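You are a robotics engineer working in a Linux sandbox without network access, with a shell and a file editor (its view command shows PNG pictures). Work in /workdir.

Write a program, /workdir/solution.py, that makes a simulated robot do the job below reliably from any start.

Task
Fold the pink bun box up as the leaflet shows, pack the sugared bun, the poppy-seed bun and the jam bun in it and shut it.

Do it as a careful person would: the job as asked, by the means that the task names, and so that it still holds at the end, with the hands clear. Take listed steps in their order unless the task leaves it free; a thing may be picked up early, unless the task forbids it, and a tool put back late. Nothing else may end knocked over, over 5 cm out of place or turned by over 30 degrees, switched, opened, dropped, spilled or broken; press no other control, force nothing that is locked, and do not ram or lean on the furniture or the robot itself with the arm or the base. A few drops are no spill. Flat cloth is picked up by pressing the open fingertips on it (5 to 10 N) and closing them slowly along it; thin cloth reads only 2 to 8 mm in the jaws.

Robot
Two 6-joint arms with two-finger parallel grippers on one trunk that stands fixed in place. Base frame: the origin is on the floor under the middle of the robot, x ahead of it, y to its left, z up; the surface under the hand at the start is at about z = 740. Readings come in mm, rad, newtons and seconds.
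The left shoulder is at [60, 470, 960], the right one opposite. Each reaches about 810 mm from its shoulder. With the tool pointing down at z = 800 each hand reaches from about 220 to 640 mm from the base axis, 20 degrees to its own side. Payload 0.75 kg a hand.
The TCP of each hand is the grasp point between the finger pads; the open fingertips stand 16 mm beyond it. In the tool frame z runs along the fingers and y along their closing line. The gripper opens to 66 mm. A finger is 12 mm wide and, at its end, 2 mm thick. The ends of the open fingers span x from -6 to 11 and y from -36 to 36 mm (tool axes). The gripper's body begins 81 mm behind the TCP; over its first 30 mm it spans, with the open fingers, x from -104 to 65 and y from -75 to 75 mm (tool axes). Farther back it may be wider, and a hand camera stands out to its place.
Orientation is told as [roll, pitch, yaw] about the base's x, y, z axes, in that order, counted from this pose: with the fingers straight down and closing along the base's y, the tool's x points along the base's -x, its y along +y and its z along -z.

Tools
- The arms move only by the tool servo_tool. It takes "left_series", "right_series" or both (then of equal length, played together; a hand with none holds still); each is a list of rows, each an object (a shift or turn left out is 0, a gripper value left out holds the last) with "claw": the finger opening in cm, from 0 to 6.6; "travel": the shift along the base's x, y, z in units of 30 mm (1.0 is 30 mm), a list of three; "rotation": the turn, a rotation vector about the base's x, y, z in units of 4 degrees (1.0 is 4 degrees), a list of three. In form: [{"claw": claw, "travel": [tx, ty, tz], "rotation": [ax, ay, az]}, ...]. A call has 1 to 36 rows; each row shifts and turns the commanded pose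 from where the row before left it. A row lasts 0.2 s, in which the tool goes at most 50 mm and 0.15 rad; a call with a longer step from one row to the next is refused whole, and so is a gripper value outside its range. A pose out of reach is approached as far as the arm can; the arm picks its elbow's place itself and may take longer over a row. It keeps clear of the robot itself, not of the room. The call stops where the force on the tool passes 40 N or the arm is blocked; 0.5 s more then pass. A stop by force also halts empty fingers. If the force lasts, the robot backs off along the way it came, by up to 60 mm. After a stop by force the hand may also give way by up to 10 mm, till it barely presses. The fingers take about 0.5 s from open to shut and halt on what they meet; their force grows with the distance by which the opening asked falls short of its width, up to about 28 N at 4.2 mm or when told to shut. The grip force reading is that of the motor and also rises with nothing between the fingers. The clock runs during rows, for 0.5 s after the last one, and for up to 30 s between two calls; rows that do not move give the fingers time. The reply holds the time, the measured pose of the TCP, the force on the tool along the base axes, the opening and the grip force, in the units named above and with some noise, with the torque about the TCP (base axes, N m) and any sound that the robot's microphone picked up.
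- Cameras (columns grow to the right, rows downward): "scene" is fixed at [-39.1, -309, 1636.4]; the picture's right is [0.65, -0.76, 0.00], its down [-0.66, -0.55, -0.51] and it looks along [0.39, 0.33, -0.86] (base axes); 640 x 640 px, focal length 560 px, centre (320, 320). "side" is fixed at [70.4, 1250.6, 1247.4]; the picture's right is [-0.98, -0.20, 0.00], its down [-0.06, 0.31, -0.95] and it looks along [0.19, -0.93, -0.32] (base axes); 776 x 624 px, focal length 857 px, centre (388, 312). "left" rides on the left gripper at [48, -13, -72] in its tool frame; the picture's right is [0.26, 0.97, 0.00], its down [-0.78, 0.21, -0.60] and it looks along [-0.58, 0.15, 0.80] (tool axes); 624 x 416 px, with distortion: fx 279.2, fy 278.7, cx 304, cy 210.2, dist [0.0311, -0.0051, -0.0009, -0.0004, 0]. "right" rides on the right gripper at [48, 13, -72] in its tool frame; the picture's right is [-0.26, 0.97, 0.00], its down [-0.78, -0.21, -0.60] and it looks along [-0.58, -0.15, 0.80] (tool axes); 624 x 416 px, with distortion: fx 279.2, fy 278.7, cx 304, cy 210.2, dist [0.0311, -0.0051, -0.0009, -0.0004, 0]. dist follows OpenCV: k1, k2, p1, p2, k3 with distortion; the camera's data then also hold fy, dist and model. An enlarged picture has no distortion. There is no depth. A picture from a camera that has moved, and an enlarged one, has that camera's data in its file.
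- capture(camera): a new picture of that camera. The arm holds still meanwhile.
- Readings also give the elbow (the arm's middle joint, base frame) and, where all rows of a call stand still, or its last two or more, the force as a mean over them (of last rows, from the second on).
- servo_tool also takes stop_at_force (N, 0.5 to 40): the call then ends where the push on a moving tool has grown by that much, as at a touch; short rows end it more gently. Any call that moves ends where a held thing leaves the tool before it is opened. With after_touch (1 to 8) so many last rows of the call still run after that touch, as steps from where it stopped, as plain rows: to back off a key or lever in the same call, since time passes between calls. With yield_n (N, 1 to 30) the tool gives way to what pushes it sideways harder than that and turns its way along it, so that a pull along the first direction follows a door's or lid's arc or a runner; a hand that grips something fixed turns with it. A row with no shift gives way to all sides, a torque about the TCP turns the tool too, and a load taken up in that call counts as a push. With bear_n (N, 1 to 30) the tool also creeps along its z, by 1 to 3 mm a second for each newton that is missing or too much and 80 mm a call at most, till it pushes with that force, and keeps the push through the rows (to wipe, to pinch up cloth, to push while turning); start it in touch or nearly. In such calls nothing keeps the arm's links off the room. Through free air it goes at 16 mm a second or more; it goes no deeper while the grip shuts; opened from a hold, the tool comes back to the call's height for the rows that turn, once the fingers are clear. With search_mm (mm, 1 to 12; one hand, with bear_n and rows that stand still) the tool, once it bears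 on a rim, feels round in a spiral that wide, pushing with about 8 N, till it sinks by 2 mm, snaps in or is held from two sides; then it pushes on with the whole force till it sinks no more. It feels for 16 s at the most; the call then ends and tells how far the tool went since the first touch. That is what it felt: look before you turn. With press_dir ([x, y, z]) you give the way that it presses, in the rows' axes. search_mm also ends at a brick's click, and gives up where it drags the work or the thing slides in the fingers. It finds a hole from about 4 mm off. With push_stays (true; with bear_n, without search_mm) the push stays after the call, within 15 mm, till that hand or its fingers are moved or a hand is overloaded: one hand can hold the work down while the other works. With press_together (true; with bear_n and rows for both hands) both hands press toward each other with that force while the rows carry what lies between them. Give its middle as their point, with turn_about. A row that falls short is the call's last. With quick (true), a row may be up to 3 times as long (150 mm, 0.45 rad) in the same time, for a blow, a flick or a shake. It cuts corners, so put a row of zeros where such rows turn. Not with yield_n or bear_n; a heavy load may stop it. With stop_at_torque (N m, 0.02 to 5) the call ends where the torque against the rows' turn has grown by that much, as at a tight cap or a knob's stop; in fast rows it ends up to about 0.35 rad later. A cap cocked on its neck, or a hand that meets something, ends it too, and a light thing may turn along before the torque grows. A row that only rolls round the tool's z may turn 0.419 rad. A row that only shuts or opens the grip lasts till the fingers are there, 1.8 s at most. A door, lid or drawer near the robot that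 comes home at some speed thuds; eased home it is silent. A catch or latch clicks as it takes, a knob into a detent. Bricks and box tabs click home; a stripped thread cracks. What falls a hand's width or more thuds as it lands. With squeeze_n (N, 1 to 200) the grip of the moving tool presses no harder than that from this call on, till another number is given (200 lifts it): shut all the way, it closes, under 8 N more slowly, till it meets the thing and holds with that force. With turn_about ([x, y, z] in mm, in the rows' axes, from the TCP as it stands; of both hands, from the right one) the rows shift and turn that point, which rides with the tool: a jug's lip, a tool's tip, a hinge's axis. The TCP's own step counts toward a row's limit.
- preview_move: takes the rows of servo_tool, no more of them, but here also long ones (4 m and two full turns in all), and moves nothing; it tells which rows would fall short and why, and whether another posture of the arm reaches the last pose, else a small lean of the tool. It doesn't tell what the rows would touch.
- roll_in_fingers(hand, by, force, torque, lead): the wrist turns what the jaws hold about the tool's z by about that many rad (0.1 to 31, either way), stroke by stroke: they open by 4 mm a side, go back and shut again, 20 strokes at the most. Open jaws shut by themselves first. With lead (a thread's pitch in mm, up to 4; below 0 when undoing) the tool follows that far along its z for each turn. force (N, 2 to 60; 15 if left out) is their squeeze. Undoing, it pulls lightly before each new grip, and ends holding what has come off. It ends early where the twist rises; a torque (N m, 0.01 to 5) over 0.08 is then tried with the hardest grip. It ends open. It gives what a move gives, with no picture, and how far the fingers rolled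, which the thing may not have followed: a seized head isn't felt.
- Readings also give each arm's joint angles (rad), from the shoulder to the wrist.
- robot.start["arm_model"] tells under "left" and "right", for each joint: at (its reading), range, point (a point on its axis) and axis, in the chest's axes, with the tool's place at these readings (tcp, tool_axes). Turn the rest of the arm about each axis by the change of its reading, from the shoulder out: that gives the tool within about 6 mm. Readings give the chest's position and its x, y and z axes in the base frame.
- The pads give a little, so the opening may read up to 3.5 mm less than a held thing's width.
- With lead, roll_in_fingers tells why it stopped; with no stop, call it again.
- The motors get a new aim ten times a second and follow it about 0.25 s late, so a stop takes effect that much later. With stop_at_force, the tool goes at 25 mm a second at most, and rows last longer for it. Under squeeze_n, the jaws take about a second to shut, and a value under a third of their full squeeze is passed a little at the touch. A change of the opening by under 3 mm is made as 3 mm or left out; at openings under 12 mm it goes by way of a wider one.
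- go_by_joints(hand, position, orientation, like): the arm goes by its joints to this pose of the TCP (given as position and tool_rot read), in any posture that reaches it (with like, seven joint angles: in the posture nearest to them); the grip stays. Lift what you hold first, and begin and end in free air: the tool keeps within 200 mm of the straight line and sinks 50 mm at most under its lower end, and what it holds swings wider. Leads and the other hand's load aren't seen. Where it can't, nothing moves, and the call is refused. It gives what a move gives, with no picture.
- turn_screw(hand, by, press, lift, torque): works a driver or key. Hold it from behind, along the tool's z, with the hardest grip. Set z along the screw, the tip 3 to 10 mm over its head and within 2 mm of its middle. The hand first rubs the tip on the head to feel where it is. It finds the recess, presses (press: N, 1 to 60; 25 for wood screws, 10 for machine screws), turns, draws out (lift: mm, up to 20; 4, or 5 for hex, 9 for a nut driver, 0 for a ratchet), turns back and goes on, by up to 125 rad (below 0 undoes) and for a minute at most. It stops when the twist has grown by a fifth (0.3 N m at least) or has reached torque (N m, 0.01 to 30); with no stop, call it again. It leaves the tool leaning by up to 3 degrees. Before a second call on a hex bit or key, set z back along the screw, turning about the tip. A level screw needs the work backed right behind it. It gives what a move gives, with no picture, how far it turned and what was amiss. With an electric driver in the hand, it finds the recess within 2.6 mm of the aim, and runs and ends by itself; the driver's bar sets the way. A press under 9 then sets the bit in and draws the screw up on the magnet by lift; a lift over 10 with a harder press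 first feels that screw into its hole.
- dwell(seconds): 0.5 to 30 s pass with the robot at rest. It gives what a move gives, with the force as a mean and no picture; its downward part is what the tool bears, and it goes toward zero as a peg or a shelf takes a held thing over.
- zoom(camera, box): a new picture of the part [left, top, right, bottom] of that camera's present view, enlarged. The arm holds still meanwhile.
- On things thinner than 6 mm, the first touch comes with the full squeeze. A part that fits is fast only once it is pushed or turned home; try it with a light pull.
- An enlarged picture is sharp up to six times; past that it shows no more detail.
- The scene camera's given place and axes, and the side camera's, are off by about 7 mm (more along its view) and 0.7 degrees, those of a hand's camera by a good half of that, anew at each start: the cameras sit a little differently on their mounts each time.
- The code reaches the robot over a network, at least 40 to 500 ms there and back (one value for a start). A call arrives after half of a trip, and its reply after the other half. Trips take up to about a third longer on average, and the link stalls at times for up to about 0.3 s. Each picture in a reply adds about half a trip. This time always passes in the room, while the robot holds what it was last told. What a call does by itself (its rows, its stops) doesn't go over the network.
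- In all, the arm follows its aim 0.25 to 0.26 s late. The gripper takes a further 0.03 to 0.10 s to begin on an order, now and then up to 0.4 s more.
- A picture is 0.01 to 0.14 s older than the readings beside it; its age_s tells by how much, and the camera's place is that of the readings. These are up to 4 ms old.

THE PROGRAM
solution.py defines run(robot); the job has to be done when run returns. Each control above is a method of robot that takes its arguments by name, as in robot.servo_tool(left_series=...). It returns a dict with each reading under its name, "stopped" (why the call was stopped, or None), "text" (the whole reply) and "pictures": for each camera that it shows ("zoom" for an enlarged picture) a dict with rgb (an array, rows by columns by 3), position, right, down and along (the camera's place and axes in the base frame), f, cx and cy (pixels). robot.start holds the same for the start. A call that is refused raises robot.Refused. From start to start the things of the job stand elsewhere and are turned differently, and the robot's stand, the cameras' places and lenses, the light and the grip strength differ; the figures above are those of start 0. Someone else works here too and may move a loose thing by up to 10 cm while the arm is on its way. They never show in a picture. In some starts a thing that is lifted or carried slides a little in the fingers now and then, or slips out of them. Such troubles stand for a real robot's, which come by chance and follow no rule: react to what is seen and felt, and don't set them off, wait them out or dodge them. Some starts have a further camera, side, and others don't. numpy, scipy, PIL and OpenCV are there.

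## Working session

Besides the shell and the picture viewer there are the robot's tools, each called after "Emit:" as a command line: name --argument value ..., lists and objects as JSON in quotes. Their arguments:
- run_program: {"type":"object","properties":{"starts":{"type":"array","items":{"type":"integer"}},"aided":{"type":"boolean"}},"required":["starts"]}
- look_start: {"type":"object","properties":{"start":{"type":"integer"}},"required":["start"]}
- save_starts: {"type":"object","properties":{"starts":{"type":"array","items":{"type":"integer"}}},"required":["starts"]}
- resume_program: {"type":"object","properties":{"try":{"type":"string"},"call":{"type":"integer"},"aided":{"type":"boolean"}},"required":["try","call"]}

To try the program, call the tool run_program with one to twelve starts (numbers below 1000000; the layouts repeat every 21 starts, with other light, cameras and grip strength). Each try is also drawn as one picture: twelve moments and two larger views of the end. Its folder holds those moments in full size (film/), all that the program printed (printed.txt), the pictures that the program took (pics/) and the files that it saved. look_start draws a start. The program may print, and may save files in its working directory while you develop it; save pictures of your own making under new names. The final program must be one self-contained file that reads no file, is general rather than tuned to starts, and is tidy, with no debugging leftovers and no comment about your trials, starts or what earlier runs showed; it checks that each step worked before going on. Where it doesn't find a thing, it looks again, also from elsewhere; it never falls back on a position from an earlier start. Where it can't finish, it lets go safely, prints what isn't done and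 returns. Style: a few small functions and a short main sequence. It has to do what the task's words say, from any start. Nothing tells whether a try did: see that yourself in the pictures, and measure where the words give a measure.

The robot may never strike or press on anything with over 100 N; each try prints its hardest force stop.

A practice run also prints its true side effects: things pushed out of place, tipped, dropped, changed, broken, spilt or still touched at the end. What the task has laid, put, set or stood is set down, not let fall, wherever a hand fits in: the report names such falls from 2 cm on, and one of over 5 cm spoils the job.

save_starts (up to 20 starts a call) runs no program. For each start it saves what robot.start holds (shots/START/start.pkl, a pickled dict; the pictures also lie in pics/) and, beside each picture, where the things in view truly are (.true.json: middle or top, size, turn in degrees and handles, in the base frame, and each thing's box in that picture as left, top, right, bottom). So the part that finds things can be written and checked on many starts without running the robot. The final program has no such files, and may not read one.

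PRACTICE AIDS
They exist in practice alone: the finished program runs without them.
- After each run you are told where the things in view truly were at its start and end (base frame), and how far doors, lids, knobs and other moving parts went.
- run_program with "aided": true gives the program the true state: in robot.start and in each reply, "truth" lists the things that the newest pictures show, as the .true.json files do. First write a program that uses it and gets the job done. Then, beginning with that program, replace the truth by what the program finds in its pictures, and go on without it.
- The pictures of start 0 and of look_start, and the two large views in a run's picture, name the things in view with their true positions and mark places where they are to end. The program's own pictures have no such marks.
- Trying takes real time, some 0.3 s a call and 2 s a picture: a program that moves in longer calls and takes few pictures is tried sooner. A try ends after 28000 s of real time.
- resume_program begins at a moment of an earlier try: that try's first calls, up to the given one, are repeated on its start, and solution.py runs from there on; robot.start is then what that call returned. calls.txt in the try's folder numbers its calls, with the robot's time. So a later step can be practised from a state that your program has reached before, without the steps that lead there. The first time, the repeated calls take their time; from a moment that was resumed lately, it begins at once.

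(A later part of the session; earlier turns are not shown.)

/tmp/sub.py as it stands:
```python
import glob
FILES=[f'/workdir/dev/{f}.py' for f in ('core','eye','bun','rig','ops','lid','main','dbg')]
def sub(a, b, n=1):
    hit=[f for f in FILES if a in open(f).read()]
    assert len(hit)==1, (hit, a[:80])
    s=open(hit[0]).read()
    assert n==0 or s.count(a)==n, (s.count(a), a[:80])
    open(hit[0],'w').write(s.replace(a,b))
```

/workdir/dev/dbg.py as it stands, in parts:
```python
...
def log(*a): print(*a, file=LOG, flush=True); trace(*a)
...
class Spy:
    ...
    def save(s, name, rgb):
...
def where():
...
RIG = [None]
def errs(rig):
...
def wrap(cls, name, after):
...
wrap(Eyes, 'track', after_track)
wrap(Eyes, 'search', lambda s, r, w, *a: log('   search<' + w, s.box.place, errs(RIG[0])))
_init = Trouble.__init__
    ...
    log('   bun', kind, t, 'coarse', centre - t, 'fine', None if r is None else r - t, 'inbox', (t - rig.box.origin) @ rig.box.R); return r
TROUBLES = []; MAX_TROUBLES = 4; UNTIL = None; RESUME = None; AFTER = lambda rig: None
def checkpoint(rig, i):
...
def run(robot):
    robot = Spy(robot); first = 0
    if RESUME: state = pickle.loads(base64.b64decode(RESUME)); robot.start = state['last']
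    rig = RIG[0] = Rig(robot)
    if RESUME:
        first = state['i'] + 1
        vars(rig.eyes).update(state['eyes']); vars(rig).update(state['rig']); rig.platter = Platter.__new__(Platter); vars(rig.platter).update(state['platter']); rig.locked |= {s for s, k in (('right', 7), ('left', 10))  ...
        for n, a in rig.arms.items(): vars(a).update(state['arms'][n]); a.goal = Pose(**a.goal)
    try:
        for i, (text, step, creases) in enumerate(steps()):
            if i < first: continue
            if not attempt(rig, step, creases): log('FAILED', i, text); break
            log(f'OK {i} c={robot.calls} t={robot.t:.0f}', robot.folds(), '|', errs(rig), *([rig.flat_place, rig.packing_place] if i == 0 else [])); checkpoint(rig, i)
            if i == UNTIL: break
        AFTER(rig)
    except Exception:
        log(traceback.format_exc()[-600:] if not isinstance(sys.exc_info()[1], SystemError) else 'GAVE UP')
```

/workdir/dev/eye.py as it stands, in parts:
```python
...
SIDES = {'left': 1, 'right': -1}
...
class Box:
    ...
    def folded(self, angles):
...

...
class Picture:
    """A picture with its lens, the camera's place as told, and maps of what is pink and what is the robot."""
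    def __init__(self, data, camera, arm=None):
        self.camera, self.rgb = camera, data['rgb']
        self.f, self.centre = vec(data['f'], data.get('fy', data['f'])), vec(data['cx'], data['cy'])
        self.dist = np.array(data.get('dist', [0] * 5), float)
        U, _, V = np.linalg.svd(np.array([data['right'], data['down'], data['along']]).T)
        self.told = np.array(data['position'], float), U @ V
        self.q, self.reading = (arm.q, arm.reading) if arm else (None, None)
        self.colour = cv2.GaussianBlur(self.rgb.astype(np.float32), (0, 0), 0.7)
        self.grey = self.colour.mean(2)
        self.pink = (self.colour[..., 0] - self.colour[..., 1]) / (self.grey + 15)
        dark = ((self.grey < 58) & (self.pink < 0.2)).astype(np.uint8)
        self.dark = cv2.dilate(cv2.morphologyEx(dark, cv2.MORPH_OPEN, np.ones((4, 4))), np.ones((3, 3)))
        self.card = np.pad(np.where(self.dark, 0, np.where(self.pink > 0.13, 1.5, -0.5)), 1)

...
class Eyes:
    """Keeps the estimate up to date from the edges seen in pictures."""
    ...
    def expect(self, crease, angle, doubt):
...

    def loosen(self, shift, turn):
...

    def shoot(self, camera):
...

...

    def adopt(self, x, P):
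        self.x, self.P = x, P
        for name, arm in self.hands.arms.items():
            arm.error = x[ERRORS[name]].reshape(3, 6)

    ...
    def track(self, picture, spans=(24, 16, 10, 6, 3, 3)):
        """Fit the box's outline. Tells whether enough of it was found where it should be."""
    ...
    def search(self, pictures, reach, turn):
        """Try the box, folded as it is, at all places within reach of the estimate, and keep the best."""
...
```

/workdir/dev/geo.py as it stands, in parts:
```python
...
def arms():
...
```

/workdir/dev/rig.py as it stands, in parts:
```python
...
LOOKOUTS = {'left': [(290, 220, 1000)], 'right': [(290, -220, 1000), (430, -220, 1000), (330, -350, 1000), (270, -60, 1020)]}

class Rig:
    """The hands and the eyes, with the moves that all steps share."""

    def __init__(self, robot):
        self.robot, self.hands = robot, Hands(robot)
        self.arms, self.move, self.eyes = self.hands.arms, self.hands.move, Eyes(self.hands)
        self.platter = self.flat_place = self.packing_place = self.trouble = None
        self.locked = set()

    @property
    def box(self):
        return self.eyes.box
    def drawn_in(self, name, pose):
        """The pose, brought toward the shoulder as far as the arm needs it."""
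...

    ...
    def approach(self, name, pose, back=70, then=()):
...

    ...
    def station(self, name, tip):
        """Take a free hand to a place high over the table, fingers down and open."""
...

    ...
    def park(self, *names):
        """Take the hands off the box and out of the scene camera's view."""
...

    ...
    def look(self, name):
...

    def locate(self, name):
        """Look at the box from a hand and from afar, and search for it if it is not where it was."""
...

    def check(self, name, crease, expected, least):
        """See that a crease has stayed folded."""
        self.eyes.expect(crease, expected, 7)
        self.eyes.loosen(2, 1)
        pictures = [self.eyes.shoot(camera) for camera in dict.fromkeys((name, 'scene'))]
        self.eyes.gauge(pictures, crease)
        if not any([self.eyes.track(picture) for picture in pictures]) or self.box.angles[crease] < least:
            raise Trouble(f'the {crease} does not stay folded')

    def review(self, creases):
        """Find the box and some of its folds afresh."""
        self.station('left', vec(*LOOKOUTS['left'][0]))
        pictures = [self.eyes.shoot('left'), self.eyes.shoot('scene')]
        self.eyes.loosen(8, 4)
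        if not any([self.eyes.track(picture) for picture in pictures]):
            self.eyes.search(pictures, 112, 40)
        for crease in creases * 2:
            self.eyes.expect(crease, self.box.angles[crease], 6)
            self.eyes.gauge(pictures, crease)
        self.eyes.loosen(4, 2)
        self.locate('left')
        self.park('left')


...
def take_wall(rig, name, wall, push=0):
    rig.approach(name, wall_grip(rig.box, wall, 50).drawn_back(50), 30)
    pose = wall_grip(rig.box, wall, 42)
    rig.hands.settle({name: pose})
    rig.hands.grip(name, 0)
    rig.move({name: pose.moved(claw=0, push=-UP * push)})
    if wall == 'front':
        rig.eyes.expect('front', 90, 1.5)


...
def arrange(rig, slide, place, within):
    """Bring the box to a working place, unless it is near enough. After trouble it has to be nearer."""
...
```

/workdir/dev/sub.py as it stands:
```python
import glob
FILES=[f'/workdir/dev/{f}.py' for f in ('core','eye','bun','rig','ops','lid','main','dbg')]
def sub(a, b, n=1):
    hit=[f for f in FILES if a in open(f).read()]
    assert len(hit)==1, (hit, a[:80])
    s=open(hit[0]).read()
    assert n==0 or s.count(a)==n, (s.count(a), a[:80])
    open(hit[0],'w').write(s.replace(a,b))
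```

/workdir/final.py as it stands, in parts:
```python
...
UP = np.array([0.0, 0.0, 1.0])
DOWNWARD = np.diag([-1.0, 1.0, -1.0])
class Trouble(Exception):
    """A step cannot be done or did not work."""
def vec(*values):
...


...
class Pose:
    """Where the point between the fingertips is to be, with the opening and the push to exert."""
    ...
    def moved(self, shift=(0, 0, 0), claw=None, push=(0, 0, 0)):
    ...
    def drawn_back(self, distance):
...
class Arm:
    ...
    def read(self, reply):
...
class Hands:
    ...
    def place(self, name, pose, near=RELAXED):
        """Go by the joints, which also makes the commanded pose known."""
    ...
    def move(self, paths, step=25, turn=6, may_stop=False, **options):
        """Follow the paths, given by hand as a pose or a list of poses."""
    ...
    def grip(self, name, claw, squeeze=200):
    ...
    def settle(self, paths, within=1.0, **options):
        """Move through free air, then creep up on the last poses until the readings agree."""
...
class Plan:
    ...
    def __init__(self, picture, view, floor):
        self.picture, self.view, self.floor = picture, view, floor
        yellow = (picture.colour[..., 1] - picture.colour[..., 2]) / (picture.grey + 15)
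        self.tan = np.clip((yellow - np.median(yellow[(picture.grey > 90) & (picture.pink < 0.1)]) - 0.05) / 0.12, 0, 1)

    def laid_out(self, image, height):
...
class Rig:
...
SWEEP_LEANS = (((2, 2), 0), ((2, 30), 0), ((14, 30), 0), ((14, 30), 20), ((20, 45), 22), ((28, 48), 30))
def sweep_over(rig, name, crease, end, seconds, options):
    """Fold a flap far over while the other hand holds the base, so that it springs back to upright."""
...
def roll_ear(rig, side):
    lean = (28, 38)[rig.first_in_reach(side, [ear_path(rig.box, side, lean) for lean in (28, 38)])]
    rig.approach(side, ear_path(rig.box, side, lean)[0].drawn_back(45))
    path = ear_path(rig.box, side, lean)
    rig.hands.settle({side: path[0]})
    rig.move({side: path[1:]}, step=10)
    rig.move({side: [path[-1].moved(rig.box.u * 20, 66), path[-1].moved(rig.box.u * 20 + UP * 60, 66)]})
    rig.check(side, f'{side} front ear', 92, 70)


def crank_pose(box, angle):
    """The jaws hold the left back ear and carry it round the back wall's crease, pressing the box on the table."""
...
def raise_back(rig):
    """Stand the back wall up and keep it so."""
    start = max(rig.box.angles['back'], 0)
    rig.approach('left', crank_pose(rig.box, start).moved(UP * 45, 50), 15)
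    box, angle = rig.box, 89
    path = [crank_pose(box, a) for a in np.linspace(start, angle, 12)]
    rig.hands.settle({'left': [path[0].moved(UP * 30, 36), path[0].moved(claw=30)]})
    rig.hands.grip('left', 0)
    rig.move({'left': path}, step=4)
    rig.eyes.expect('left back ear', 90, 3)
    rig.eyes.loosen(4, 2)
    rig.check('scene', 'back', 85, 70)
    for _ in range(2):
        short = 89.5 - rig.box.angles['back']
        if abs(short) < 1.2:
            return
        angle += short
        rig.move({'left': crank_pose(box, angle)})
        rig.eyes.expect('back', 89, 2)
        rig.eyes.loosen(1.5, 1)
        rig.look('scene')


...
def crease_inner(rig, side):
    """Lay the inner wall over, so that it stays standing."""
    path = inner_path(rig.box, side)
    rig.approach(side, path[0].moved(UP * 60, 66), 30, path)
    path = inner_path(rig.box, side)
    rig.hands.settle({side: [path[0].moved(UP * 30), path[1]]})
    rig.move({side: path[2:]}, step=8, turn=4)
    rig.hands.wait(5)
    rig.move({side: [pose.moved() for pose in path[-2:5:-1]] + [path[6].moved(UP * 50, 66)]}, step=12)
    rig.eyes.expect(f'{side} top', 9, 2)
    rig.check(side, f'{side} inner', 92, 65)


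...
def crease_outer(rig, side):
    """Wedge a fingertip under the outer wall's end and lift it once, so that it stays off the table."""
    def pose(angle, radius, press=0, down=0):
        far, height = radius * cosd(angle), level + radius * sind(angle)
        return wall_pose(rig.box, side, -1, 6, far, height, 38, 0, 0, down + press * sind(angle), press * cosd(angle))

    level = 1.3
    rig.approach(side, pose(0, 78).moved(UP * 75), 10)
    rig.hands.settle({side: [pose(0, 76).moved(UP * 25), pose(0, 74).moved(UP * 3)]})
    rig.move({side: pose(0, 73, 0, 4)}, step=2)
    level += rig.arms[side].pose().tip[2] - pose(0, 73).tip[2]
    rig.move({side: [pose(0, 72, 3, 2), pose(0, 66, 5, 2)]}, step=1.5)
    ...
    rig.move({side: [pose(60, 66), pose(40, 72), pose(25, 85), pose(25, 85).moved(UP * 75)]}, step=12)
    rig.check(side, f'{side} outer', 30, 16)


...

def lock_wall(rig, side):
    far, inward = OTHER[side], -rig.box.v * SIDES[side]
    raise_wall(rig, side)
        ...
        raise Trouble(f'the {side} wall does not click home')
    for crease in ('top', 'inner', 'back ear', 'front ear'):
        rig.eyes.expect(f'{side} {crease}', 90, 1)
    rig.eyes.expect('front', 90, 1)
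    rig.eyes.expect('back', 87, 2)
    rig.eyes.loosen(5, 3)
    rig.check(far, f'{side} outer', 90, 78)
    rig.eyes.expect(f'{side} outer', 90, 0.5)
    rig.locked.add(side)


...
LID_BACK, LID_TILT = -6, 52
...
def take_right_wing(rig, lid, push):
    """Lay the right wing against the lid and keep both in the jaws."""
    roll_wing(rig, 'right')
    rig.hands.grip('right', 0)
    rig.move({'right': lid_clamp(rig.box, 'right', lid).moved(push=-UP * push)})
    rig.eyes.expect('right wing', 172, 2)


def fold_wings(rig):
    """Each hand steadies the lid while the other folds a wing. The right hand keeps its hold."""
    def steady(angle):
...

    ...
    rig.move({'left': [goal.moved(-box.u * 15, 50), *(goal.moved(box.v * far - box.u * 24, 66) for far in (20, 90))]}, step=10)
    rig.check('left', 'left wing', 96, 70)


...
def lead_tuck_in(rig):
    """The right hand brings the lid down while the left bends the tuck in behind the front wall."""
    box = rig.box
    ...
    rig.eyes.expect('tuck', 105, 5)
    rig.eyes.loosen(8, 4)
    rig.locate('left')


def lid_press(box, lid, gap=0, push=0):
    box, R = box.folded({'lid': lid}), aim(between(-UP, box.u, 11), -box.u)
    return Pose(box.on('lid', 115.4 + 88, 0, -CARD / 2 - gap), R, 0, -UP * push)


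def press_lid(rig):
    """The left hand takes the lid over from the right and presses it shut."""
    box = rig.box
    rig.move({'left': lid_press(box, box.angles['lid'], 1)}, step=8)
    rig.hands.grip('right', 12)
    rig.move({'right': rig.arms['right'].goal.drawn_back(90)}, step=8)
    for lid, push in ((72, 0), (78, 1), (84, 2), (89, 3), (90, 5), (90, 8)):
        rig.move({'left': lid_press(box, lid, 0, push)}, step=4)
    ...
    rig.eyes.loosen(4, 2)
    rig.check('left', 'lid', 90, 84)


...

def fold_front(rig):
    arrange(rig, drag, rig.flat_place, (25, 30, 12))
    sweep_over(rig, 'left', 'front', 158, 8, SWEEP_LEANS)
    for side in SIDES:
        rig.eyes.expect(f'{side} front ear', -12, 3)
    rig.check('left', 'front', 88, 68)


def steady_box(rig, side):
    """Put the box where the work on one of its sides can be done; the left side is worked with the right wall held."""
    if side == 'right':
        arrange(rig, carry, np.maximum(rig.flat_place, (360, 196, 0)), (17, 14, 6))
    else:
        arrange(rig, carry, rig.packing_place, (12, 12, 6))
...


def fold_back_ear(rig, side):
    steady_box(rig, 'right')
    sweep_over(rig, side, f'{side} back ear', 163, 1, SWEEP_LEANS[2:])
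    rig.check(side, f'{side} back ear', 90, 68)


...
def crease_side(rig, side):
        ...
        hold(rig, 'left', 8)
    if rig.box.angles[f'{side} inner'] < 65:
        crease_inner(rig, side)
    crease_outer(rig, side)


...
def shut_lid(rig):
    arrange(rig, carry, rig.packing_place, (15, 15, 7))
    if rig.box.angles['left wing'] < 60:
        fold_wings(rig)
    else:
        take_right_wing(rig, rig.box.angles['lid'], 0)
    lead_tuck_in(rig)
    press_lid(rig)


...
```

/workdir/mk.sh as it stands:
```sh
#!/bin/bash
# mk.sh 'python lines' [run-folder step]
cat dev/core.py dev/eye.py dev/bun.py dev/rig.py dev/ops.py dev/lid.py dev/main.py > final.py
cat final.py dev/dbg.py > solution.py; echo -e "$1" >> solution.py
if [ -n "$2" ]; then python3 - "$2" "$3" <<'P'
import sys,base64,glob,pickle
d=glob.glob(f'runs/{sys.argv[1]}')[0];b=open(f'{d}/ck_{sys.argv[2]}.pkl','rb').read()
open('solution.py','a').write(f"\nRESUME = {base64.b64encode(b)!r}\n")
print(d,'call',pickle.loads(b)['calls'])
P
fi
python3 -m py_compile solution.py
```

View /workdir/pics/a.png

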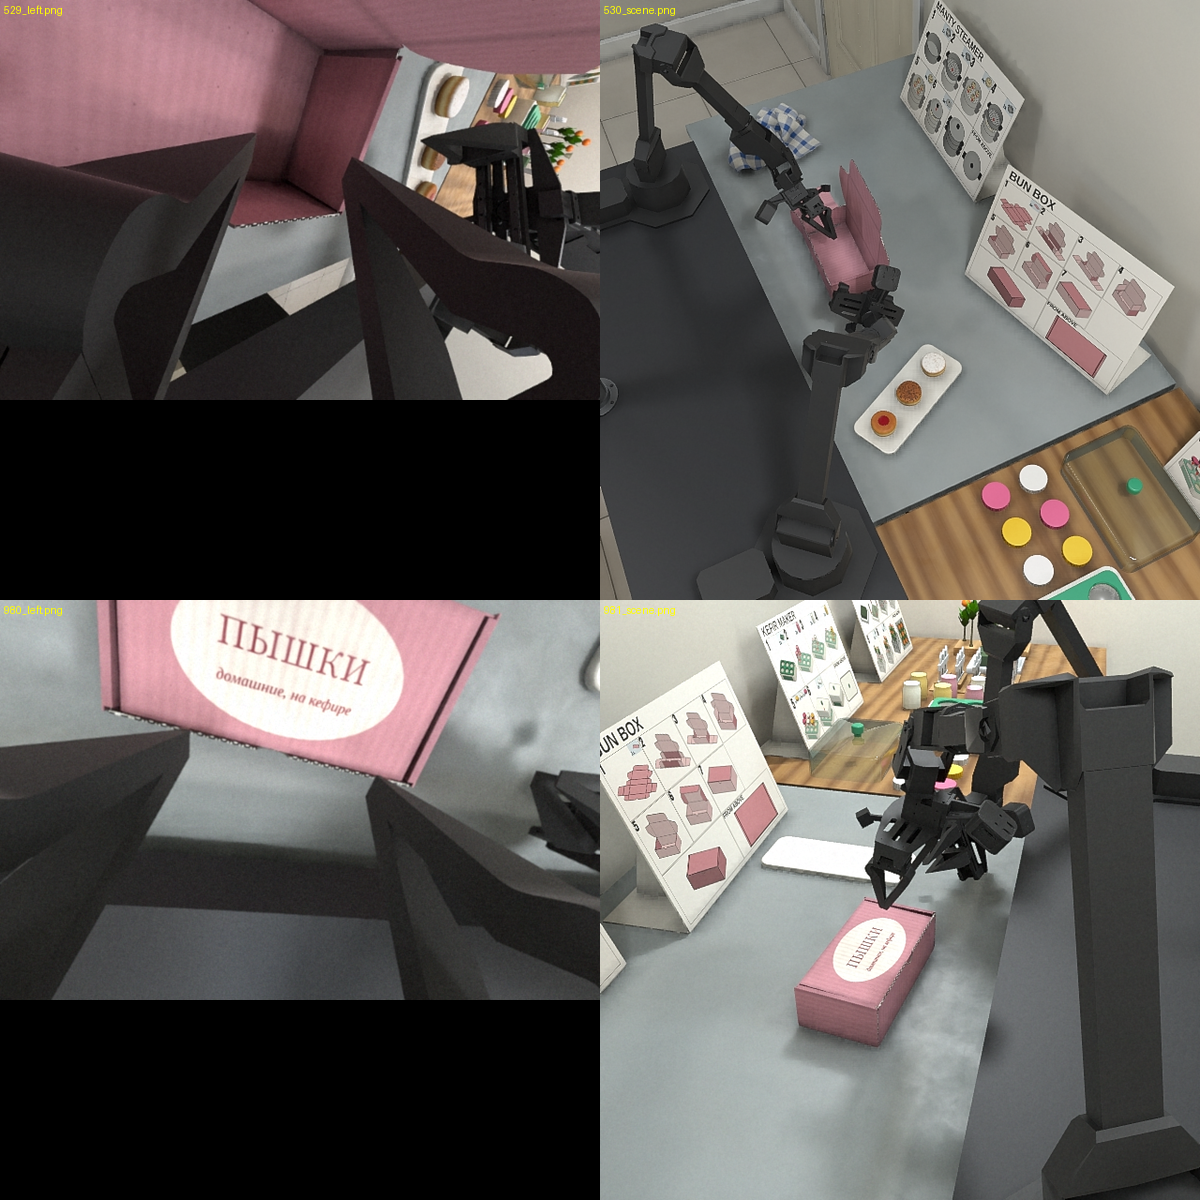

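```bash
cd /workdir; grep -h 'raise_back' runs/09[236]*/trace.txt | grep -v look | grep -o 'raise_back<[a-z_]* l tip\[[^]]*\].* w[0-9.]*' | sed -E 's/ +/ /g' | awk '{print $NF}' | sort | uniq -c | sort -k2 | tr '\n' ' '; echo; grep -h 'grip<take_wall' runs/09[236]*/trace.txt | grep -o ' w[0-9.]* ' | sort | uniq -c | tr '\n' ' '; echo;  grep -h 'press_home' runs/09[236]*/trace.txt | grep -o ' w[0-9]\.[0-9] ' | sort | uniq -c | tr '\n' ' '
cat > dev/hue.py <<'E'
import glob, numpy as np, cv2
from PIL import Image
rows=[]
for d in sorted(glob.glob('runs/09[236]*')):
    out=[]
    for cam in ('left','right','scene'):
        fs=sorted(glob.glob(f'{d}/pics/*_{cam}.png'))[1:]
        r=[]
        for f in fs[1:40:6]:
            c=cv2.GaussianBlur(np.array(Image.open(f).convert('RGB')).astype(np.float32),(0,0),0.7); g=c.mean(2)
            m=((c[...,0]-c[...,1])/(g+15)>0.13)&(g>58)
            r.append(((c[...,1]-c[...,2])/np.maximum(c[...,0]-c[...,1],1))[m][::7])
        r=np.concatenate(r) if r else np.zeros(1)
        out.append(cam[0]+' '+' '.join(f'{v:5.2f}' for v in np.percentile(r,[5,50,90])))
    print(d[-8:],' | '.join(out))
E
echo; python3 dev/hue.py
```

```text
      3 w0.6      18 w0.7      13 w0.8      28 w0.9      16 w1.0       4 w1.1       5 w29.5       9 w29.6       3 w29.7       4 w29.8      20 w29.9       4 w30.0      11 w30.1       1 w30.2       9 w30.3       6 w30.4 
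      5  w0.0        3  w0.6        8  w0.7        6  w0.8        9  w0.9        9  w1.0        2  w1.1        1  w18.6        1  w22.9       15  w5.4       28  w5.5       31  w5.6        1  w5.7        4  w5.8  
    229  w0.0  
start105 l -0.13 -0.09 -0.04 | r -0.13 -0.06  0.03 | s -0.14 -0.04  1.14
start106 l -0.19 -0.17 -0.14 | r -0.20 -0.15 -0.10 | s -0.22 -0.05  1.14
start108 l -0.04 -0.01  0.03 | r -0.14 -0.11 -0.05 | s -0.03  0.07  1.20
start109 l -0.14 -0.10 -0.05 | r -0.14 -0.08  0.02 | s -0.19  0.04  1.33
start110 l -0.13 -0.10 -0.07 | r -0.20 -0.15 -0.05 | s -0.19 -0.13  1.02
start115 l -0.33 -0.30 -0.26 | r -0.07 -0.03  0.03 | s -0.41 -0.26  1.19
start116 l -0.08 -0.05 -0.02 | r -0.22 -0.17 -0.07 | s -0.20  0.95  1.50
start124 l -0.10 -0.07 -0.01 | r -0.10 -0.06 -0.02 | s -0.06  0.49  1.03
start129 l -0.30 -0.25 -0.22 | r -0.28 -0.22 -0.14 | s -0.23 -0.06  1.17
start132 l -0.08 -0.04  0.01 | r -0.06 -0.00  0.07 | s -0.08  0.02  0.64
start133 l -0.42 -0.36 -0.29 | r -0.29 -0.21 -0.10 | s -0.25 -0.21  1.03
start135 l -0.46 -0.41 -0.33 | r -0.23 -0.18 -0.07 | s -0.22 -0.05  1.29
start138 l -0.07 -0.04  0.01 | r -0.13 -0.09 -0.04 | s -0.17 -0.05  1.23
start139 l -0.38 -0.30 -0.22 | r -0.52 -0.42 -0.25 | s -0.25  0.00  1.30
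start140 l -0.13 -0.10 -0.05 | r -0.23 -0.15 -0.04 | s -0.25 -0.01  1.04
start141 l -0.12 -0.09 -0.05 | r -0.06 -0.00  0.03 | s -0.21  1.18  1.99
start142 l -0.07 -0.05 -0.02 | r -0.15 -0.11 -0.06 | s -0.09  0.02  0.58
start144 l -0.18 -0.15 -0.11 | r -0.09 -0.03  0.03 | s -0.25  1.16  1.51
start145 l -0.08 -0.04 -0.01 | r -0.06 -0.01  0.03 | s -0.01  0.81  1.10
start146 l -0.19 -0.16 -0.12 | r -0.15 -0.10 -0.06 | s -0.15  0.20  1.17
start154 l -0.30 -0.25 -0.20 | r -0.33 -0.26 -0.14 | s -0.27 -0.19  0.10
start156 l -0.19 -0.15 -0.11 | r -0.12 -0.07 -0.00 | s -0.18 -0.10  1.27
start162 l -0.21 -0.17 -0.12 | r -0.15 -0.12 -0.07 | s -0.20  0.99  1.54
start163 l -0.12 -0.09 -0.05 | r -0.19 -0.15 -0.07 | s -0.18  0.92  1.23
```

```bash
cd /workdir; grep -H 'grip<take_wall' runs/09[236]*/trace.txt | grep ' w0.0\| w18\| w22' | sed -E 's/ +/ /g; s/\.([] ])/\1/g' | cut -c1-210; grep -H 'raise_back' runs/09[236]*/trace.txt | grep 'grip<' | grep -o ' w[0-9.]* ' | sort | uniq -c | tr '\n' ' '; grep -h 'grip<' runs/09[236]*/trace.txt | sed -E 's/ +/ /g' | awk '{split($2,a,"<"); for(i=1;i<=NF;i++) if($i ~ /^w[0-9]/) w=substr($i,2); k=a[2]; if(!(k in lo)||w+0<lo[k])lo[k]=w+0; if(w+0>hi[k])hi[k]=w+0; n[k]++} END{for(k in n)print k,n[k],lo[k],hi[k]}'
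```

```text
runs/093_start141/trace.txt: 746 grip<take_wall<carry<arrange r tip[ -12 -102 42] off[-0 1 -0] F[ 0 -0 -1] w0.0 | [327 42 741] -16 t0 front=88 back=85 lbe?=86 lfe=89 lo?=51 lt?=36 li?=77 rbe=90 rfe=90 ro=90 rt=
runs/093_start141/trace.txt: 771 grip<take_wall<carry<arrange r tip[ -12 -103 42] off[-0 -1 0] F[ 0 1 -1] w0.0 | [320 19 741] -14 t0 front=88 back=85 lbe?=86 lfe=89 lo?=50 lt?=36 li?=78 rbe=90 rfe=90 ro=90 rt=9
runs/093_start141/trace.txt: 797 grip<take_wall<carry<arrange r tip[ -12 -103 42] off[0 0 0] F[-1 -1 -1] w0.0 | [318 15 741] -13 t0 front=88 back=85 lbe?=86 lfe=89 lo?=50 lt?=36 li?=78 rbe=90 rfe=90 ro=90 rt=94
runs/093_start141/trace.txt: 819 grip<take_wall<carry<arrange r tip[ -13 -103 42] off[-1 -0 0] F[-0 0 -0] w0.0 | [318 15 741] -13 t0 front=88 back=85 lbe?=86 lfe=89 lo?=50 lt?=36 li?=78 rbe=90 rfe=90 ro=90 rt=9
runs/093_start141/trace.txt: 840 grip<take_wall<carry<arrange r tip[ -12 -104 41] off[ 0 -1 -1] F[ 0 2 -1] w0.0 | [317 12 741] -13 t0 front=88 back=85 lbe?=86 lfe=89 lo?=50 lt?=36 li?=78 rbe=90 rfe=90 ro=90 rt=
runs/096_start156/trace.txt: 955 grip<take_wall<carry<arrange l tip[-4 91 62] off[ 8 -12 20] F[-3 1 27] w18.6 | [359 49 741] -8 t0 front=89 back=91 lid=92 tuck=88 lw=98 lbe=91 lfe=91 lo=90 lt=86 li=94 rw=101 rb
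runs/096_start156/trace.txt: 1027 grip<take_wall<carry<arrange l tip[-6 90 62] off[ 6 -13 20] F[-4 1 29] w22.9 | [398 33 741] -3 t0 front=89 back=91 lid=92 tuck=88 lw=98 lbe=91 lfe=91 lo=90 lt=86 li=94 rw=98 rb
      1  w0.6        6  w0.7        4  w0.8       10  w0.9        4  w1.0        1  w1.1  press_lid 16 11.5 12.6
pinch_up 326 55.2 66.1
let_go 167 33.5 40.6
raise_back 26 0.6 1.1
take_right_wing 16 4.2 5.1
take_wall 123 0 22.9
set_down 48 51.3 56.6
fold_wings 16 0.7 1
pack_bun 48 42.7 48.5
```

```bash
cd /workdir; cp -r dev dev_096; python3 - <<'E'
exec(open('/workdir/dev/sub.py').read())
# --- card map without tan
sub("""        self.pink = (self.colour[..., 0] - self.colour[..., 1]) / (self.grey + 15)
""","""        self.pink, self.yellow = (-np.diff(self.colour) / (self.grey[..., None] + 15)).transpose(2, 0, 1)
""")
sub("np.where(self.pink > 0.13, 1.5, -0.5)), 1)","np.where((self.pink > 0.13) & (self.yellow < 0.35 * self.pink), 1.5, -0.5)), 1)")
sub("""        yellow = (picture.colour[..., 1] - picture.colour[..., 2]) / (picture.grey + 15)
        self.tan = np.clip((yellow - np.median(yellow[(picture.grey > 90) & (picture.pink < 0.1)]) - 0.05) / 0.12, 0, 1)
""","""        cast = np.median(picture.yellow[(picture.grey > 90) & (picture.pink < 0.1)])
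        self.tan = np.clip((picture.yellow - cast - 0.05) / 0.12, 0, 1)
""")
# --- checks
sub('''    def check(self, name, crease, expected, least):
        """See that a crease has stayed folded."""
        self.eyes.expect(crease, expected, 7)
        self.eyes.loosen(2, 1)
        pictures = [self.eyes.shoot(camera) for camera in dict.fromkeys((name, 'scene'))]
        self.eyes.gauge(pictures, crease)
        if not any([self.eyes.track(picture) for picture in pictures]) or self.box.angles[crease] < least:
            raise Trouble(f'the {crease} does not stay folded')

    def review(self, creases):
        """Find the box and some of its folds afresh."""
        self.station('left', vec(*LOOKOUTS['left'][0]))
        pictures = [self.eyes.shoot('left'), self.eyes.shoot('scene')]
        self.eyes.loosen(8, 4)
        if not any([self.eyes.track(picture) for picture in pictures]):
            self.eyes.search(pictures, 112, 40)
        for crease in creases * 2:
            self.eyes.expect(crease, self.box.angles[crease], 6)
            self.eyes.gauge(pictures, crease)
        self.eyes.loosen(4, 2)
        self.locate('left')
        self.park('left')
''','''    def clamp(self, name, thickness):
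        """Shut the fingers, and feel that they have card of the right thickness between them."""
        self.hands.grip(name, 0)
        if not thickness * 0.35 < self.arms[name].width < thickness + 2:
            raise Trouble(f'the {name} fingers miss the card')

    def stays(self, crease):
        return self.box.angles[crease] >= resting(crease)[1]

    def check(self, name, crease, rest=None):
        """See that a crease has stayed folded. What a glance finds amiss is left for a review to settle."""
        expected, least = rest or resting(crease)
        self.eyes.expect(crease, expected, 7)
        self.eyes.loosen(2, 1)
        before = self.eyes.state()
        pictures = [self.eyes.shoot(camera) for camera in (name, 'scene')]
        self.eyes.gauge(pictures, crease)
        if not any([self.eyes.track(picture) for picture in pictures]) or self.box.angles[crease] < least:
            self.eyes.adopt(*before)
            raise Trouble(f'the {crease} does not stay folded')

    def view_from_above(self, name):
        pose = Pose((290, np.clip(self.box.place[1], 0, 220) + 120 * SIDES[name], 1000), DOWNWARD)
        self.station(name, self.drawn_in(name, pose).tip)
        return self.eyes.shoot(name)

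    def overview(self):
        """A picture from each hand and one from afar, with nothing in the way."""
        pictures = []
        for name in SIDES:
            pictures.append(self.view_from_above(name))
            self.park(name)
        return [*pictures, self.eyes.shoot('scene')]

    def review(self, creases):
        if not self.eyes.find_afresh(self.overview(), creases):
            raise Trouble('the box is not to be seen')
''')
sub('''

class Rig:
''','''# The angle at which each fold comes to rest when it has been made, and the least that will do.
RESTING = {'front': (88, 68), 'back ear': (90, 68), 'front ear': (92, 70), 'inner': (92, 65), 'outer': (30, 16),
           'wing': (96, 70), 'lid': (90, 84)}
LOCKED = 90, 78
ONE_LAYER, LID_AND_WING, DOUBLE_WALL = 0.9, 4.5, 5.5


def resting(crease):
    return RESTING[crease.removeprefix('left ').removeprefix('right ')]


class Rig:
''')
sub('''    def adopt(self, x, P):
''','''    def state(self):
        return self.x.copy(), self.P.copy()

    def adopt(self, x, P):
''')
s=open('/workdir/dev/eye.py').read()
s+='''
    def find_afresh(self, pictures, creases):
        """Find the box and some of its folds in several pictures. Tells whether its outline fits in most of them."""
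        for reach, turn in ((112, 40), (16, 8)):
            self.search(pictures, reach, turn)
            for crease in creases:
                self.expect(crease, self.box.angles[crease], 6)
                self.gauge(pictures, crease)
        return sum([self.track(picture) for picture in pictures]) >= 2
'''
open('/workdir/dev/eye.py','w').write(s)
sub("""    rig.hands.grip(name, 0)
    rig.move({name: pose.moved(claw=0, push=-UP * push)})""","""    rig.clamp(name, ONE_LAYER if wall == 'front' else DOUBLE_WALL)
    rig.move({name: pose.moved(claw=0, push=-UP * push)})""")
sub("rig.check(side, f'{side} front ear', 92, 70)","rig.check(side, f'{side} front ear')")
sub("rig.check(side, f'{side} inner', 92, 65)","rig.check(side, f'{side} inner')")
sub("rig.check(side, f'{side} outer', 30, 16)","rig.check(side, f'{side} outer')")
sub("rig.check('left', 'left wing', 96, 70)","rig.check('left', 'left wing')")
sub("rig.check('left', 'lid', 90, 84)","rig.check('left', 'lid')")
sub("""    rig.hands.grip('left', 0)
    rig.move({'left': path}, step=4)
    rig.eyes.expect('left back ear', 90, 3)
    rig.eyes.loosen(4, 2)
    rig.check('scene', 'back', 85, 70)
    for _ in range(2):
        short = 89.5 - rig.box.angles['back']
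        if abs(short) < 1.2:
            return
        angle += short
        rig.move({'left': crank_pose(box, angle)})
        rig.eyes.expect('back', 89, 2)
        rig.eyes.loosen(1.5, 1)
        rig.look('scene')
""","""    rig.clamp('left', ONE_LAYER)
    rig.move({'left': path}, step=4)
    rig.clamp('left', ONE_LAYER)
    rig.eyes.expect('left back ear', 90, 3)
    rig.eyes.expect('back', 85, 6)
    rig.eyes.loosen(5, 3)
    for _ in range(2):
        if not rig.look('scene'):
            rig.eyes.track(rig.view_from_above('right'))
        short = np.clip(89.5 - rig.box.angles['back'], -6, 10)
        if abs(short) < 1.2:
            return
        angle += short
        rig.move({'left': crank_pose(box, angle)})
        rig.eyes.expect('back', 89, 2)
        rig.eyes.loosen(1.5, 1)
    rig.look('scene')
""")
sub("""    for crease in ('top', 'inner', 'back ear', 'front ear'):
        rig.eyes.expect(f'{side} {crease}', 90, 1)
    rig.eyes.expect('front', 90, 1)
    rig.eyes.expect('back', 87, 2)
    rig.eyes.loosen(5, 3)
    rig.check(far, f'{side} outer', 90, 78)
    rig.eyes.expect(f'{side} outer', 90, 0.5)
    rig.locked.add(side)
""","""    note_locked(rig, side)
    rig.eyes.loosen(5, 3)
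    rig.check(far, f'{side} outer', LOCKED)
""")
sub('''def lock_wall(rig, side):
''','''def note_locked(rig, side):
    rig.locked.add(side)
    for crease in ('outer', 'top', 'inner', 'back ear', 'front ear'):
        rig.eyes.expect(f'{side} {crease}', 90, 1)
    rig.eyes.expect('front', 90, 1)
    rig.eyes.expect('back', 87, 2)


def lock_wall(rig, side):
''')
sub("""    rig.hands.grip('right', 0)
    rig.move({'right': lid_clamp""","""    rig.clamp('right', LID_AND_WING)
    rig.move({'right': lid_clamp""")
sub("""    rig.hands.grip('left', 0)
    rig.move({'left': [steady(LID_BACK)""","""    rig.clamp('left', ONE_LAYER)
    rig.move({'left': [steady(LID_BACK)""")
sub("""    rig.eyes.loosen(8, 4)
    rig.locate('left')


def lid_press""","""    rig.eyes.loosen(8, 4)
    rig.locate('left')
    rig.move({'left': lid_press(rig.box, rig.box.angles['lid'], 1)}, step=8)
    rig.hands.grip('right', 12)
    rig.move({'right': rig.arms['right'].goal.drawn_back(90)}, step=8)


def lid_press""")
sub('''    """The left hand takes the lid over from the right and presses it shut."""
    box = rig.box
    rig.move({'left': lid_press(box, box.angles['lid'], 1)}, step=8)
    rig.hands.grip('right', 12)
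    rig.move({'right': rig.arms['right'].goal.drawn_back(90)}, step=8)
''','''    """The left hand presses the lid shut."""
    box = rig.box
''')
sub('''"""The right hand brings the lid down while the left bends the tuck in behind the front wall."""''','''"""The right hand brings the lid down while the left bends the tuck in behind the front wall and takes the lid over."""''')
# --- steps
sub('''def fold_front(rig):
    arrange(rig, drag, rig.flat_place, (25, 30, 12))
    sweep_over(rig, 'left', 'front', 158, 8, SWEEP_LEANS)
    for side in SIDES:
        rig.eyes.expect(f'{side} front ear', -12, 3)
    rig.check('left', 'front', 88, 68)
''','''def fold_front(rig):
    if not rig.stays('front'):
        arrange(rig, drag, rig.flat_place, (25, 30, 12))
        sweep_over(rig, 'left', 'front', 158, 8, SWEEP_LEANS)
        for side in SIDES:
            rig.eyes.expect(f'{side} front ear', -12, 3)
        rig.check('left', 'front')
''')
sub('''    steady_box(rig, 'right')
    sweep_over(rig, side, f'{side} back ear', 163, 1, SWEEP_LEANS[2:])
    rig.check(side, f'{side} back ear', 90, 68)
''','''    if not rig.stays(f'{side} back ear'):
        steady_box(rig, 'right')
        sweep_over(rig, side, f'{side} back ear', 163, 1, SWEEP_LEANS[2:])
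        rig.check(side, f'{side} back ear')
''')
sub('''    steady_box(rig, side)
    if side == 'right':
        take_wall(rig, 'left', 'front', 10)
    roll_ear(rig, side)
''','''    if not rig.stays(f'{side} front ear'):
        steady_box(rig, side)
        if side == 'right':
            take_wall(rig, 'left', 'front', 10)
        roll_ear(rig, side)
''')
sub('''    if rig.box.angles[f'{side} inner'] < 65:
        crease_inner(rig, side)
    crease_outer(rig, side)
''','''    if not rig.stays(f'{side} inner'):
        crease_inner(rig, side)
    if not rig.stays(f'{side} outer'):
        crease_outer(rig, side)
''')
sub('''    steady_box(rig, side)
    if side == 'right':
        raise_back(rig)
    lock_wall(rig, side)
''','''    if side not in rig.locked or rig.box.angles[f'{side} outer'] < LOCKED[1]:
        rig.locked.discard(side)
        steady_box(rig, side)
        if side == 'right':
            raise_back(rig)
        lock_wall(rig, side)
    note_locked(rig, side)
''')
sub('''    arrange(rig, carry, rig.packing_place, (15, 15, 7))
    if rig.box.angles['left wing'] < 60:
        fold_wings(rig)
    else:
        take_right_wing(rig, rig.box.angles['lid'], 0)
    lead_tuck_in(rig)
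    press_lid(rig)
''','''    if rig.box.angles['lid'] < 20:
        arrange(rig, carry, rig.packing_place, (15, 15, 7))
    if rig.box.angles['lid'] < 60:
        if rig.stays('left wing'):
            take_right_wing(rig, rig.box.angles['lid'], 0)
        else:
            fold_wings(rig)
        lead_tuck_in(rig)
    elif rig.stays('lid'):
        return
    else:
        rig.approach('left', lid_press(rig.box, rig.box.angles['lid'], 40), 20)
    press_lid(rig)
''')
s=open('dev/dbg.py').read()
s=s.replace("TROUBLES = [];",'''import io
DUMPS = [0]
_pinit = Picture.__init__
def p_init(self, data, camera, arm=None):
    _pinit(self, data, camera, arm); self.data = data
Picture.__init__ = p_init
def dump(tag, eyes, pictures, extra):
    ps = []
    for p in pictures:
        b = io.BytesIO(); Image.fromarray(p.rgb).save(b, 'PNG', compress_level=1)
        ps.append(dict(data={k: v for k, v in p.data.items() if k != 'rgb'}, png=b.getvalue(), camera=p.camera, q=p.q, reading=p.reading))
    DUMPS[0] += 1; r = eyes.robot
    pickle.dump(dict(x=eyes.x, P=eyes.P, pictures=ps, extra=extra, truth=r.truth, fresh=r.fresh, calls=r.calls, last={k: v for k, v in r.last.items() if k != 'pictures'}), open(f'd{DUMPS[0]:02d}_{tag}.pkl', 'wb'))
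_gauge, _afresh = Eyes.gauge, Eyes.find_afresh
def gauge(self, pictures, crease):
    if sys._getframe(1).f_code.co_name == 'check': dump('check', self, pictures, crease)
    return _gauge(self, pictures, crease)
def afresh(self, pictures, creases):
    dump('review', self, pictures, creases); r = _afresh(self, pictures, creases); log('   REVIEW', r, errs(RIG[0])); return r
Eyes.gauge, Eyes.find_afresh = gauge, afresh
REVIEW_ALL = False
TROUBLES = [];''')
s=s.replace("            if i == UNTIL: break","            if REVIEW_ALL: dump('step', rig.eyes, rig.overview(), creases)\n            if i == UNTIL: break")
s=s.replace("wrap(Eyes, 'search', lambda s, r, w, *a: log(","wrap(Eyes, 'search', lambda s, r, w, *a: (log if 'locate' in w else trace)(")
open('dev/dbg.py','w').write(s)
E
./mk.sh 'MAX_TROUBLES = 5\nREVIEW_ALL = True'; grep -n "def locate" -A14 dev/rig.py | head -20
```

```text
100:    def locate(self, name):
101-        """Look at the box from a hand and from afar, and search for it if it is not where it was."""
102-        before, pictures = self.box.place, []
103-        for camera in (name, 'scene'):
104-            pictures.append(self.eyes.shoot(camera))
105-            if self.eyes.track(pictures[-1]):
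106-                return
107-        self.eyes.search(pictures, 112, 40)
108-        if not any([self.eyes.track(picture) for picture in pictures[::-1]]):
109-            raise Trouble('the box is not to be seen')
110-        if (np.abs(self.box.place - before) > (15, 15, 8)).any():
111-            raise Trouble('the box was moved')
112-
113-    def clamp(self, name, thickness):
114-        """Shut the fingers, and feel that they have card of the right thickness between them."""
```

```bash
cd /workdir; python3 - <<'E'
exec(open('/workdir/dev/sub.py').read())
sub("""        self.eyes.search(pictures, 112, 40)
        if not any([self.eyes.track(picture) for picture in pictures[::-1]]):
            raise Trouble('the box is not to be seen')
""","""        estimate = self.eyes.state()
        self.eyes.search(pictures, 112, 40)
        if not any([self.eyes.track(picture) for picture in pictures[::-1]]):
            self.eyes.adopt(*estimate)
            raise Trouble('the box is not to be seen')
""")
E
./mk.sh 'MAX_TROUBLES = 5\nREVIEW_ALL = True'
```

```text
(no output)
```

Emit:
run_program --starts '[170,171]' --aided true

```text
start 170: the program ran to its end; ended at 1878 s after 1043 calls; force stops 0; side effects: none; picture: runs/097_start170/film.png
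truly, at the start (base frame, mm): pink bun box middle [312.0, 71.0, 741.0], turned -63.0 degrees; sugared bun middle [445.0, -251.0, 762.0], turned 23.0 degrees; pink bun box inside top [316.0, 72.0, 742.0], turned -63.0 degrees; poppy-seed bun middle [478.0, -330.0, 762.0], turned 93.0 degrees; jam bun middle [511.0, -408.0, 762.0], turned 163.0 degrees; pink bun box back wall middle [388.0, 109.0, 741.0], turned to -0.0 degrees (shut 90.0, open 0.0); bun platter middle [478.0, -330.0, 745.0], turned -157.0 degrees; pink bun box front wall middle [237.0, 33.0, 741.0], turned to 0.0 degrees (shut 90.0, open 0.0); pink bun box right back ear middle [443.0, -6.0, 741.0], turned to 0.0 degrees (shut 90.0, open 0.0); pink bun box right outer wall middle [374.0, -52.0, 741.0], turned to -0.0 degrees (shut 90.0, open 0.0); pink bun box lid middle [462.0, 146.0, 741.0], turned to -0.0 degrees (shut 90.0, open 0.0); pink bun box right wall top middle [389.0, -82.0, 741.0], turned to 0.0 degrees (shut 90.0, open 0.0); pink bun box left back ear middle [329.0, 221.0, 741.0], turned to 0.0 degrees (shut 90.0, open 0.0); pink bun box right front ear middle [295.0, -80.0, 741.0], turned to -0.0 degrees (shut 90.0, open 0.0); pink bun box left outer wall middle [251.0, 193.0, 741.0], turned to -0.0 degrees (shut 90.0, open 0.0); pink bun box right lid wing middle [517.0, 39.0, 741.0], turned to 0.0 degrees (shut 90.0, open 0.0)
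truly, at the end (base frame, mm): pink bun box middle [356.0, 51.0, 741.0], turned -93.0 degrees; sugared bun middle [379.0, 109.0, 754.0], turned 15.0 degrees; pink bun box inside top [360.0, 51.0, 742.0], turned -93.0 degrees; poppy-seed bun middle [372.0, -4.0, 754.0], turned 99.0 degrees; jam bun middle [360.0, 54.0, 754.0], turned 174.0 degrees
truly, parts that move: pink bun box back wall turns from 90 (shut) to 0 (open) degrees: -0 at the start, -0.2 to 91.2 on the way, 91.1 at the end; pink bun box front wall turns from 90 (shut) to 0 (open) degrees: 0 at the start, 0 to 150.5 on the way, 89.3 at the end; pink bun box right back ear turns from 90 (shut) to 0 (open) degrees: 0 at the start, 0 to 165.2 on the way, 89.5 at the end; pink bun box right outer wall turns from 90 (shut) to 0 (open) degrees: -0 at the start, -0.2 to 90.5 on the way, 89.6 at the end; pink bun box lid turns from 90 (shut) to 0 (open) degrees: -0 at the start, -4.6 to 91.2 on the way, 91.1 at the end; pink bun box right wall top turns from 90 (shut) to 0 (open) degrees: 0 at the start, -0.5 to 92.8 on the way, 91.2 at the end; pink bun box left back ear turns from 90 (shut) to 0 (open) degrees: 0 at the start, 0 to 167.5 on the way, 89.5 at the end; pink bun box right front ear turns from 90 (shut) to 0 (open) degrees: -0 at the start, -27.8 to 172 on the way, 89.5 at the end

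start 171: the program ran to its end; ended at 470 s after 259 calls; force stops 0; side effects: none; picture: runs/097_start171/film.png
truly, at the start (base frame, mm): pink bun box middle [382.0, 265.0, 741.0], turned -87.0 degrees; sugared bun middle [379.0, -98.0, 762.0], turned 72.0 degrees; pink bun box inside top [386.0, 265.0, 742.0], turned -87.0 degrees; poppy-seed bun middle [460.0, -124.0, 762.0], turned 142.0 degrees; jam bun middle [541.0, -149.0, 762.0], turned -148.0 degrees; bun platter middle [460.0, -124.0, 745.0], turned -108.0 degrees; pink bun box right inner wall middle [391.0, 62.0, 741.0], turned to 0.0 degrees (shut 90.0, open 0.0); pink bun box front wall middle [298.0, 261.0, 741.0], turned to 0.0 degrees (shut 90.0, open 0.0); pink bun box right front ear middle [305.0, 134.0, 741.0], turned to -0.0 degrees (shut 90.0, open 0.0); pink bun box right wall top middle [390.0, 95.0, 741.0], turned to 0.0 degrees (shut 90.0, open 0.0); pink bun box right outer wall middle [388.0, 128.0, 741.0], turned to -0.0 degrees (shut 90.0, open 0.0); pink bun box back wall middle [466.0, 269.0, 741.0], turned to -0.0 degrees (shut 90.0, open 0.0); pink bun box right back ear middle [471.0, 142.0, 741.0], turned to 0.0 degrees (shut 90.0, open 0.0); pink bun box left front ear middle [293.0, 388.0, 741.0], turned to -0.0 degrees (shut 90.0, open 0.0); pink bun box left outer wall middle [375.0, 402.0, 741.0], turned to -0.0 degrees (shut 90.0, open 0.0); pink bun box left back ear middle [459.0, 396.0, 741.0], turned to 0.0 degrees (shut 90.0, open 0.0)
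truly, at the end (base frame, mm): pink bun box middle [364.0, 221.0, 741.0], turned -91.0 degrees; sugared bun middle [379.0, -98.0, 762.0], turned 72.0 degrees; pink bun box inside top [368.0, 221.0, 742.0], turned -91.0 degrees; poppy-seed bun middle [460.0, -124.0, 762.0], turned 142.0 degrees; jam bun middle [541.0, -149.0, 762.0], turned -148.0 degrees; kefir jar lid middle [420.0, -432.0, 747.0], turned 90.0 degrees; kefir jar lid middle [420.0, -510.0, 747.0], turned 90.0 degrees; kefir jar lid middle [502.0, -432.0, 747.0], turned 90.0 degrees; kefir jar lid middle [420.0, -588.0, 747.0], turned 90.0 degrees; kefir jar lid middle [502.0, -510.0, 747.0], turned 90.0 degrees; kefir jar lid middle [502.0, -588.0, 747.0], turned 90.0 degrees; bun platter middle [460.0, -124.0, 745.0], turned -108.0 degrees
truly, parts that move: pink bun box right inner wall turns from 90 (shut) to 0 (open) degrees: 0 at the start, -0.4 to 35.9 on the way, 15.9 at the end; pink bun box front wall turns from 90 (shut) to 0 (open) degrees: 0 at the start, 0 to 29.1 on the way, 10.2 at the end; pink bun box right front ear turns from 90 (shut) to 0 (open) degrees: -0 at the start, -0 to -0 on the way, 0 at the end; pink bun box right wall top turns from 90 (shut) to 0 (open) degrees: 0 at the start, -0.1 to 1.5 on the way, -0.1 at the end; pink bun box right outer wall turns from 90 (shut) to 0 (open) degrees: -0 at the start, -0.1 to 0.4 on the way, 0 at the end; pink bun box back wall turns from 90 (shut) to 0 (open) degrees: -0 at the start, -0.1 to 0.1 on the way, -0 at the end; pink bun box right back ear turns from 90 (shut) to 0 (open) degrees: 0 at the start, 0 to 46.2 on the way, 21.3 at the end; pink bun box left front ear turns from 90 (shut) to 0 (open) degrees: -0 at the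 start, -0 to -0 on the way, 0 at the end
```

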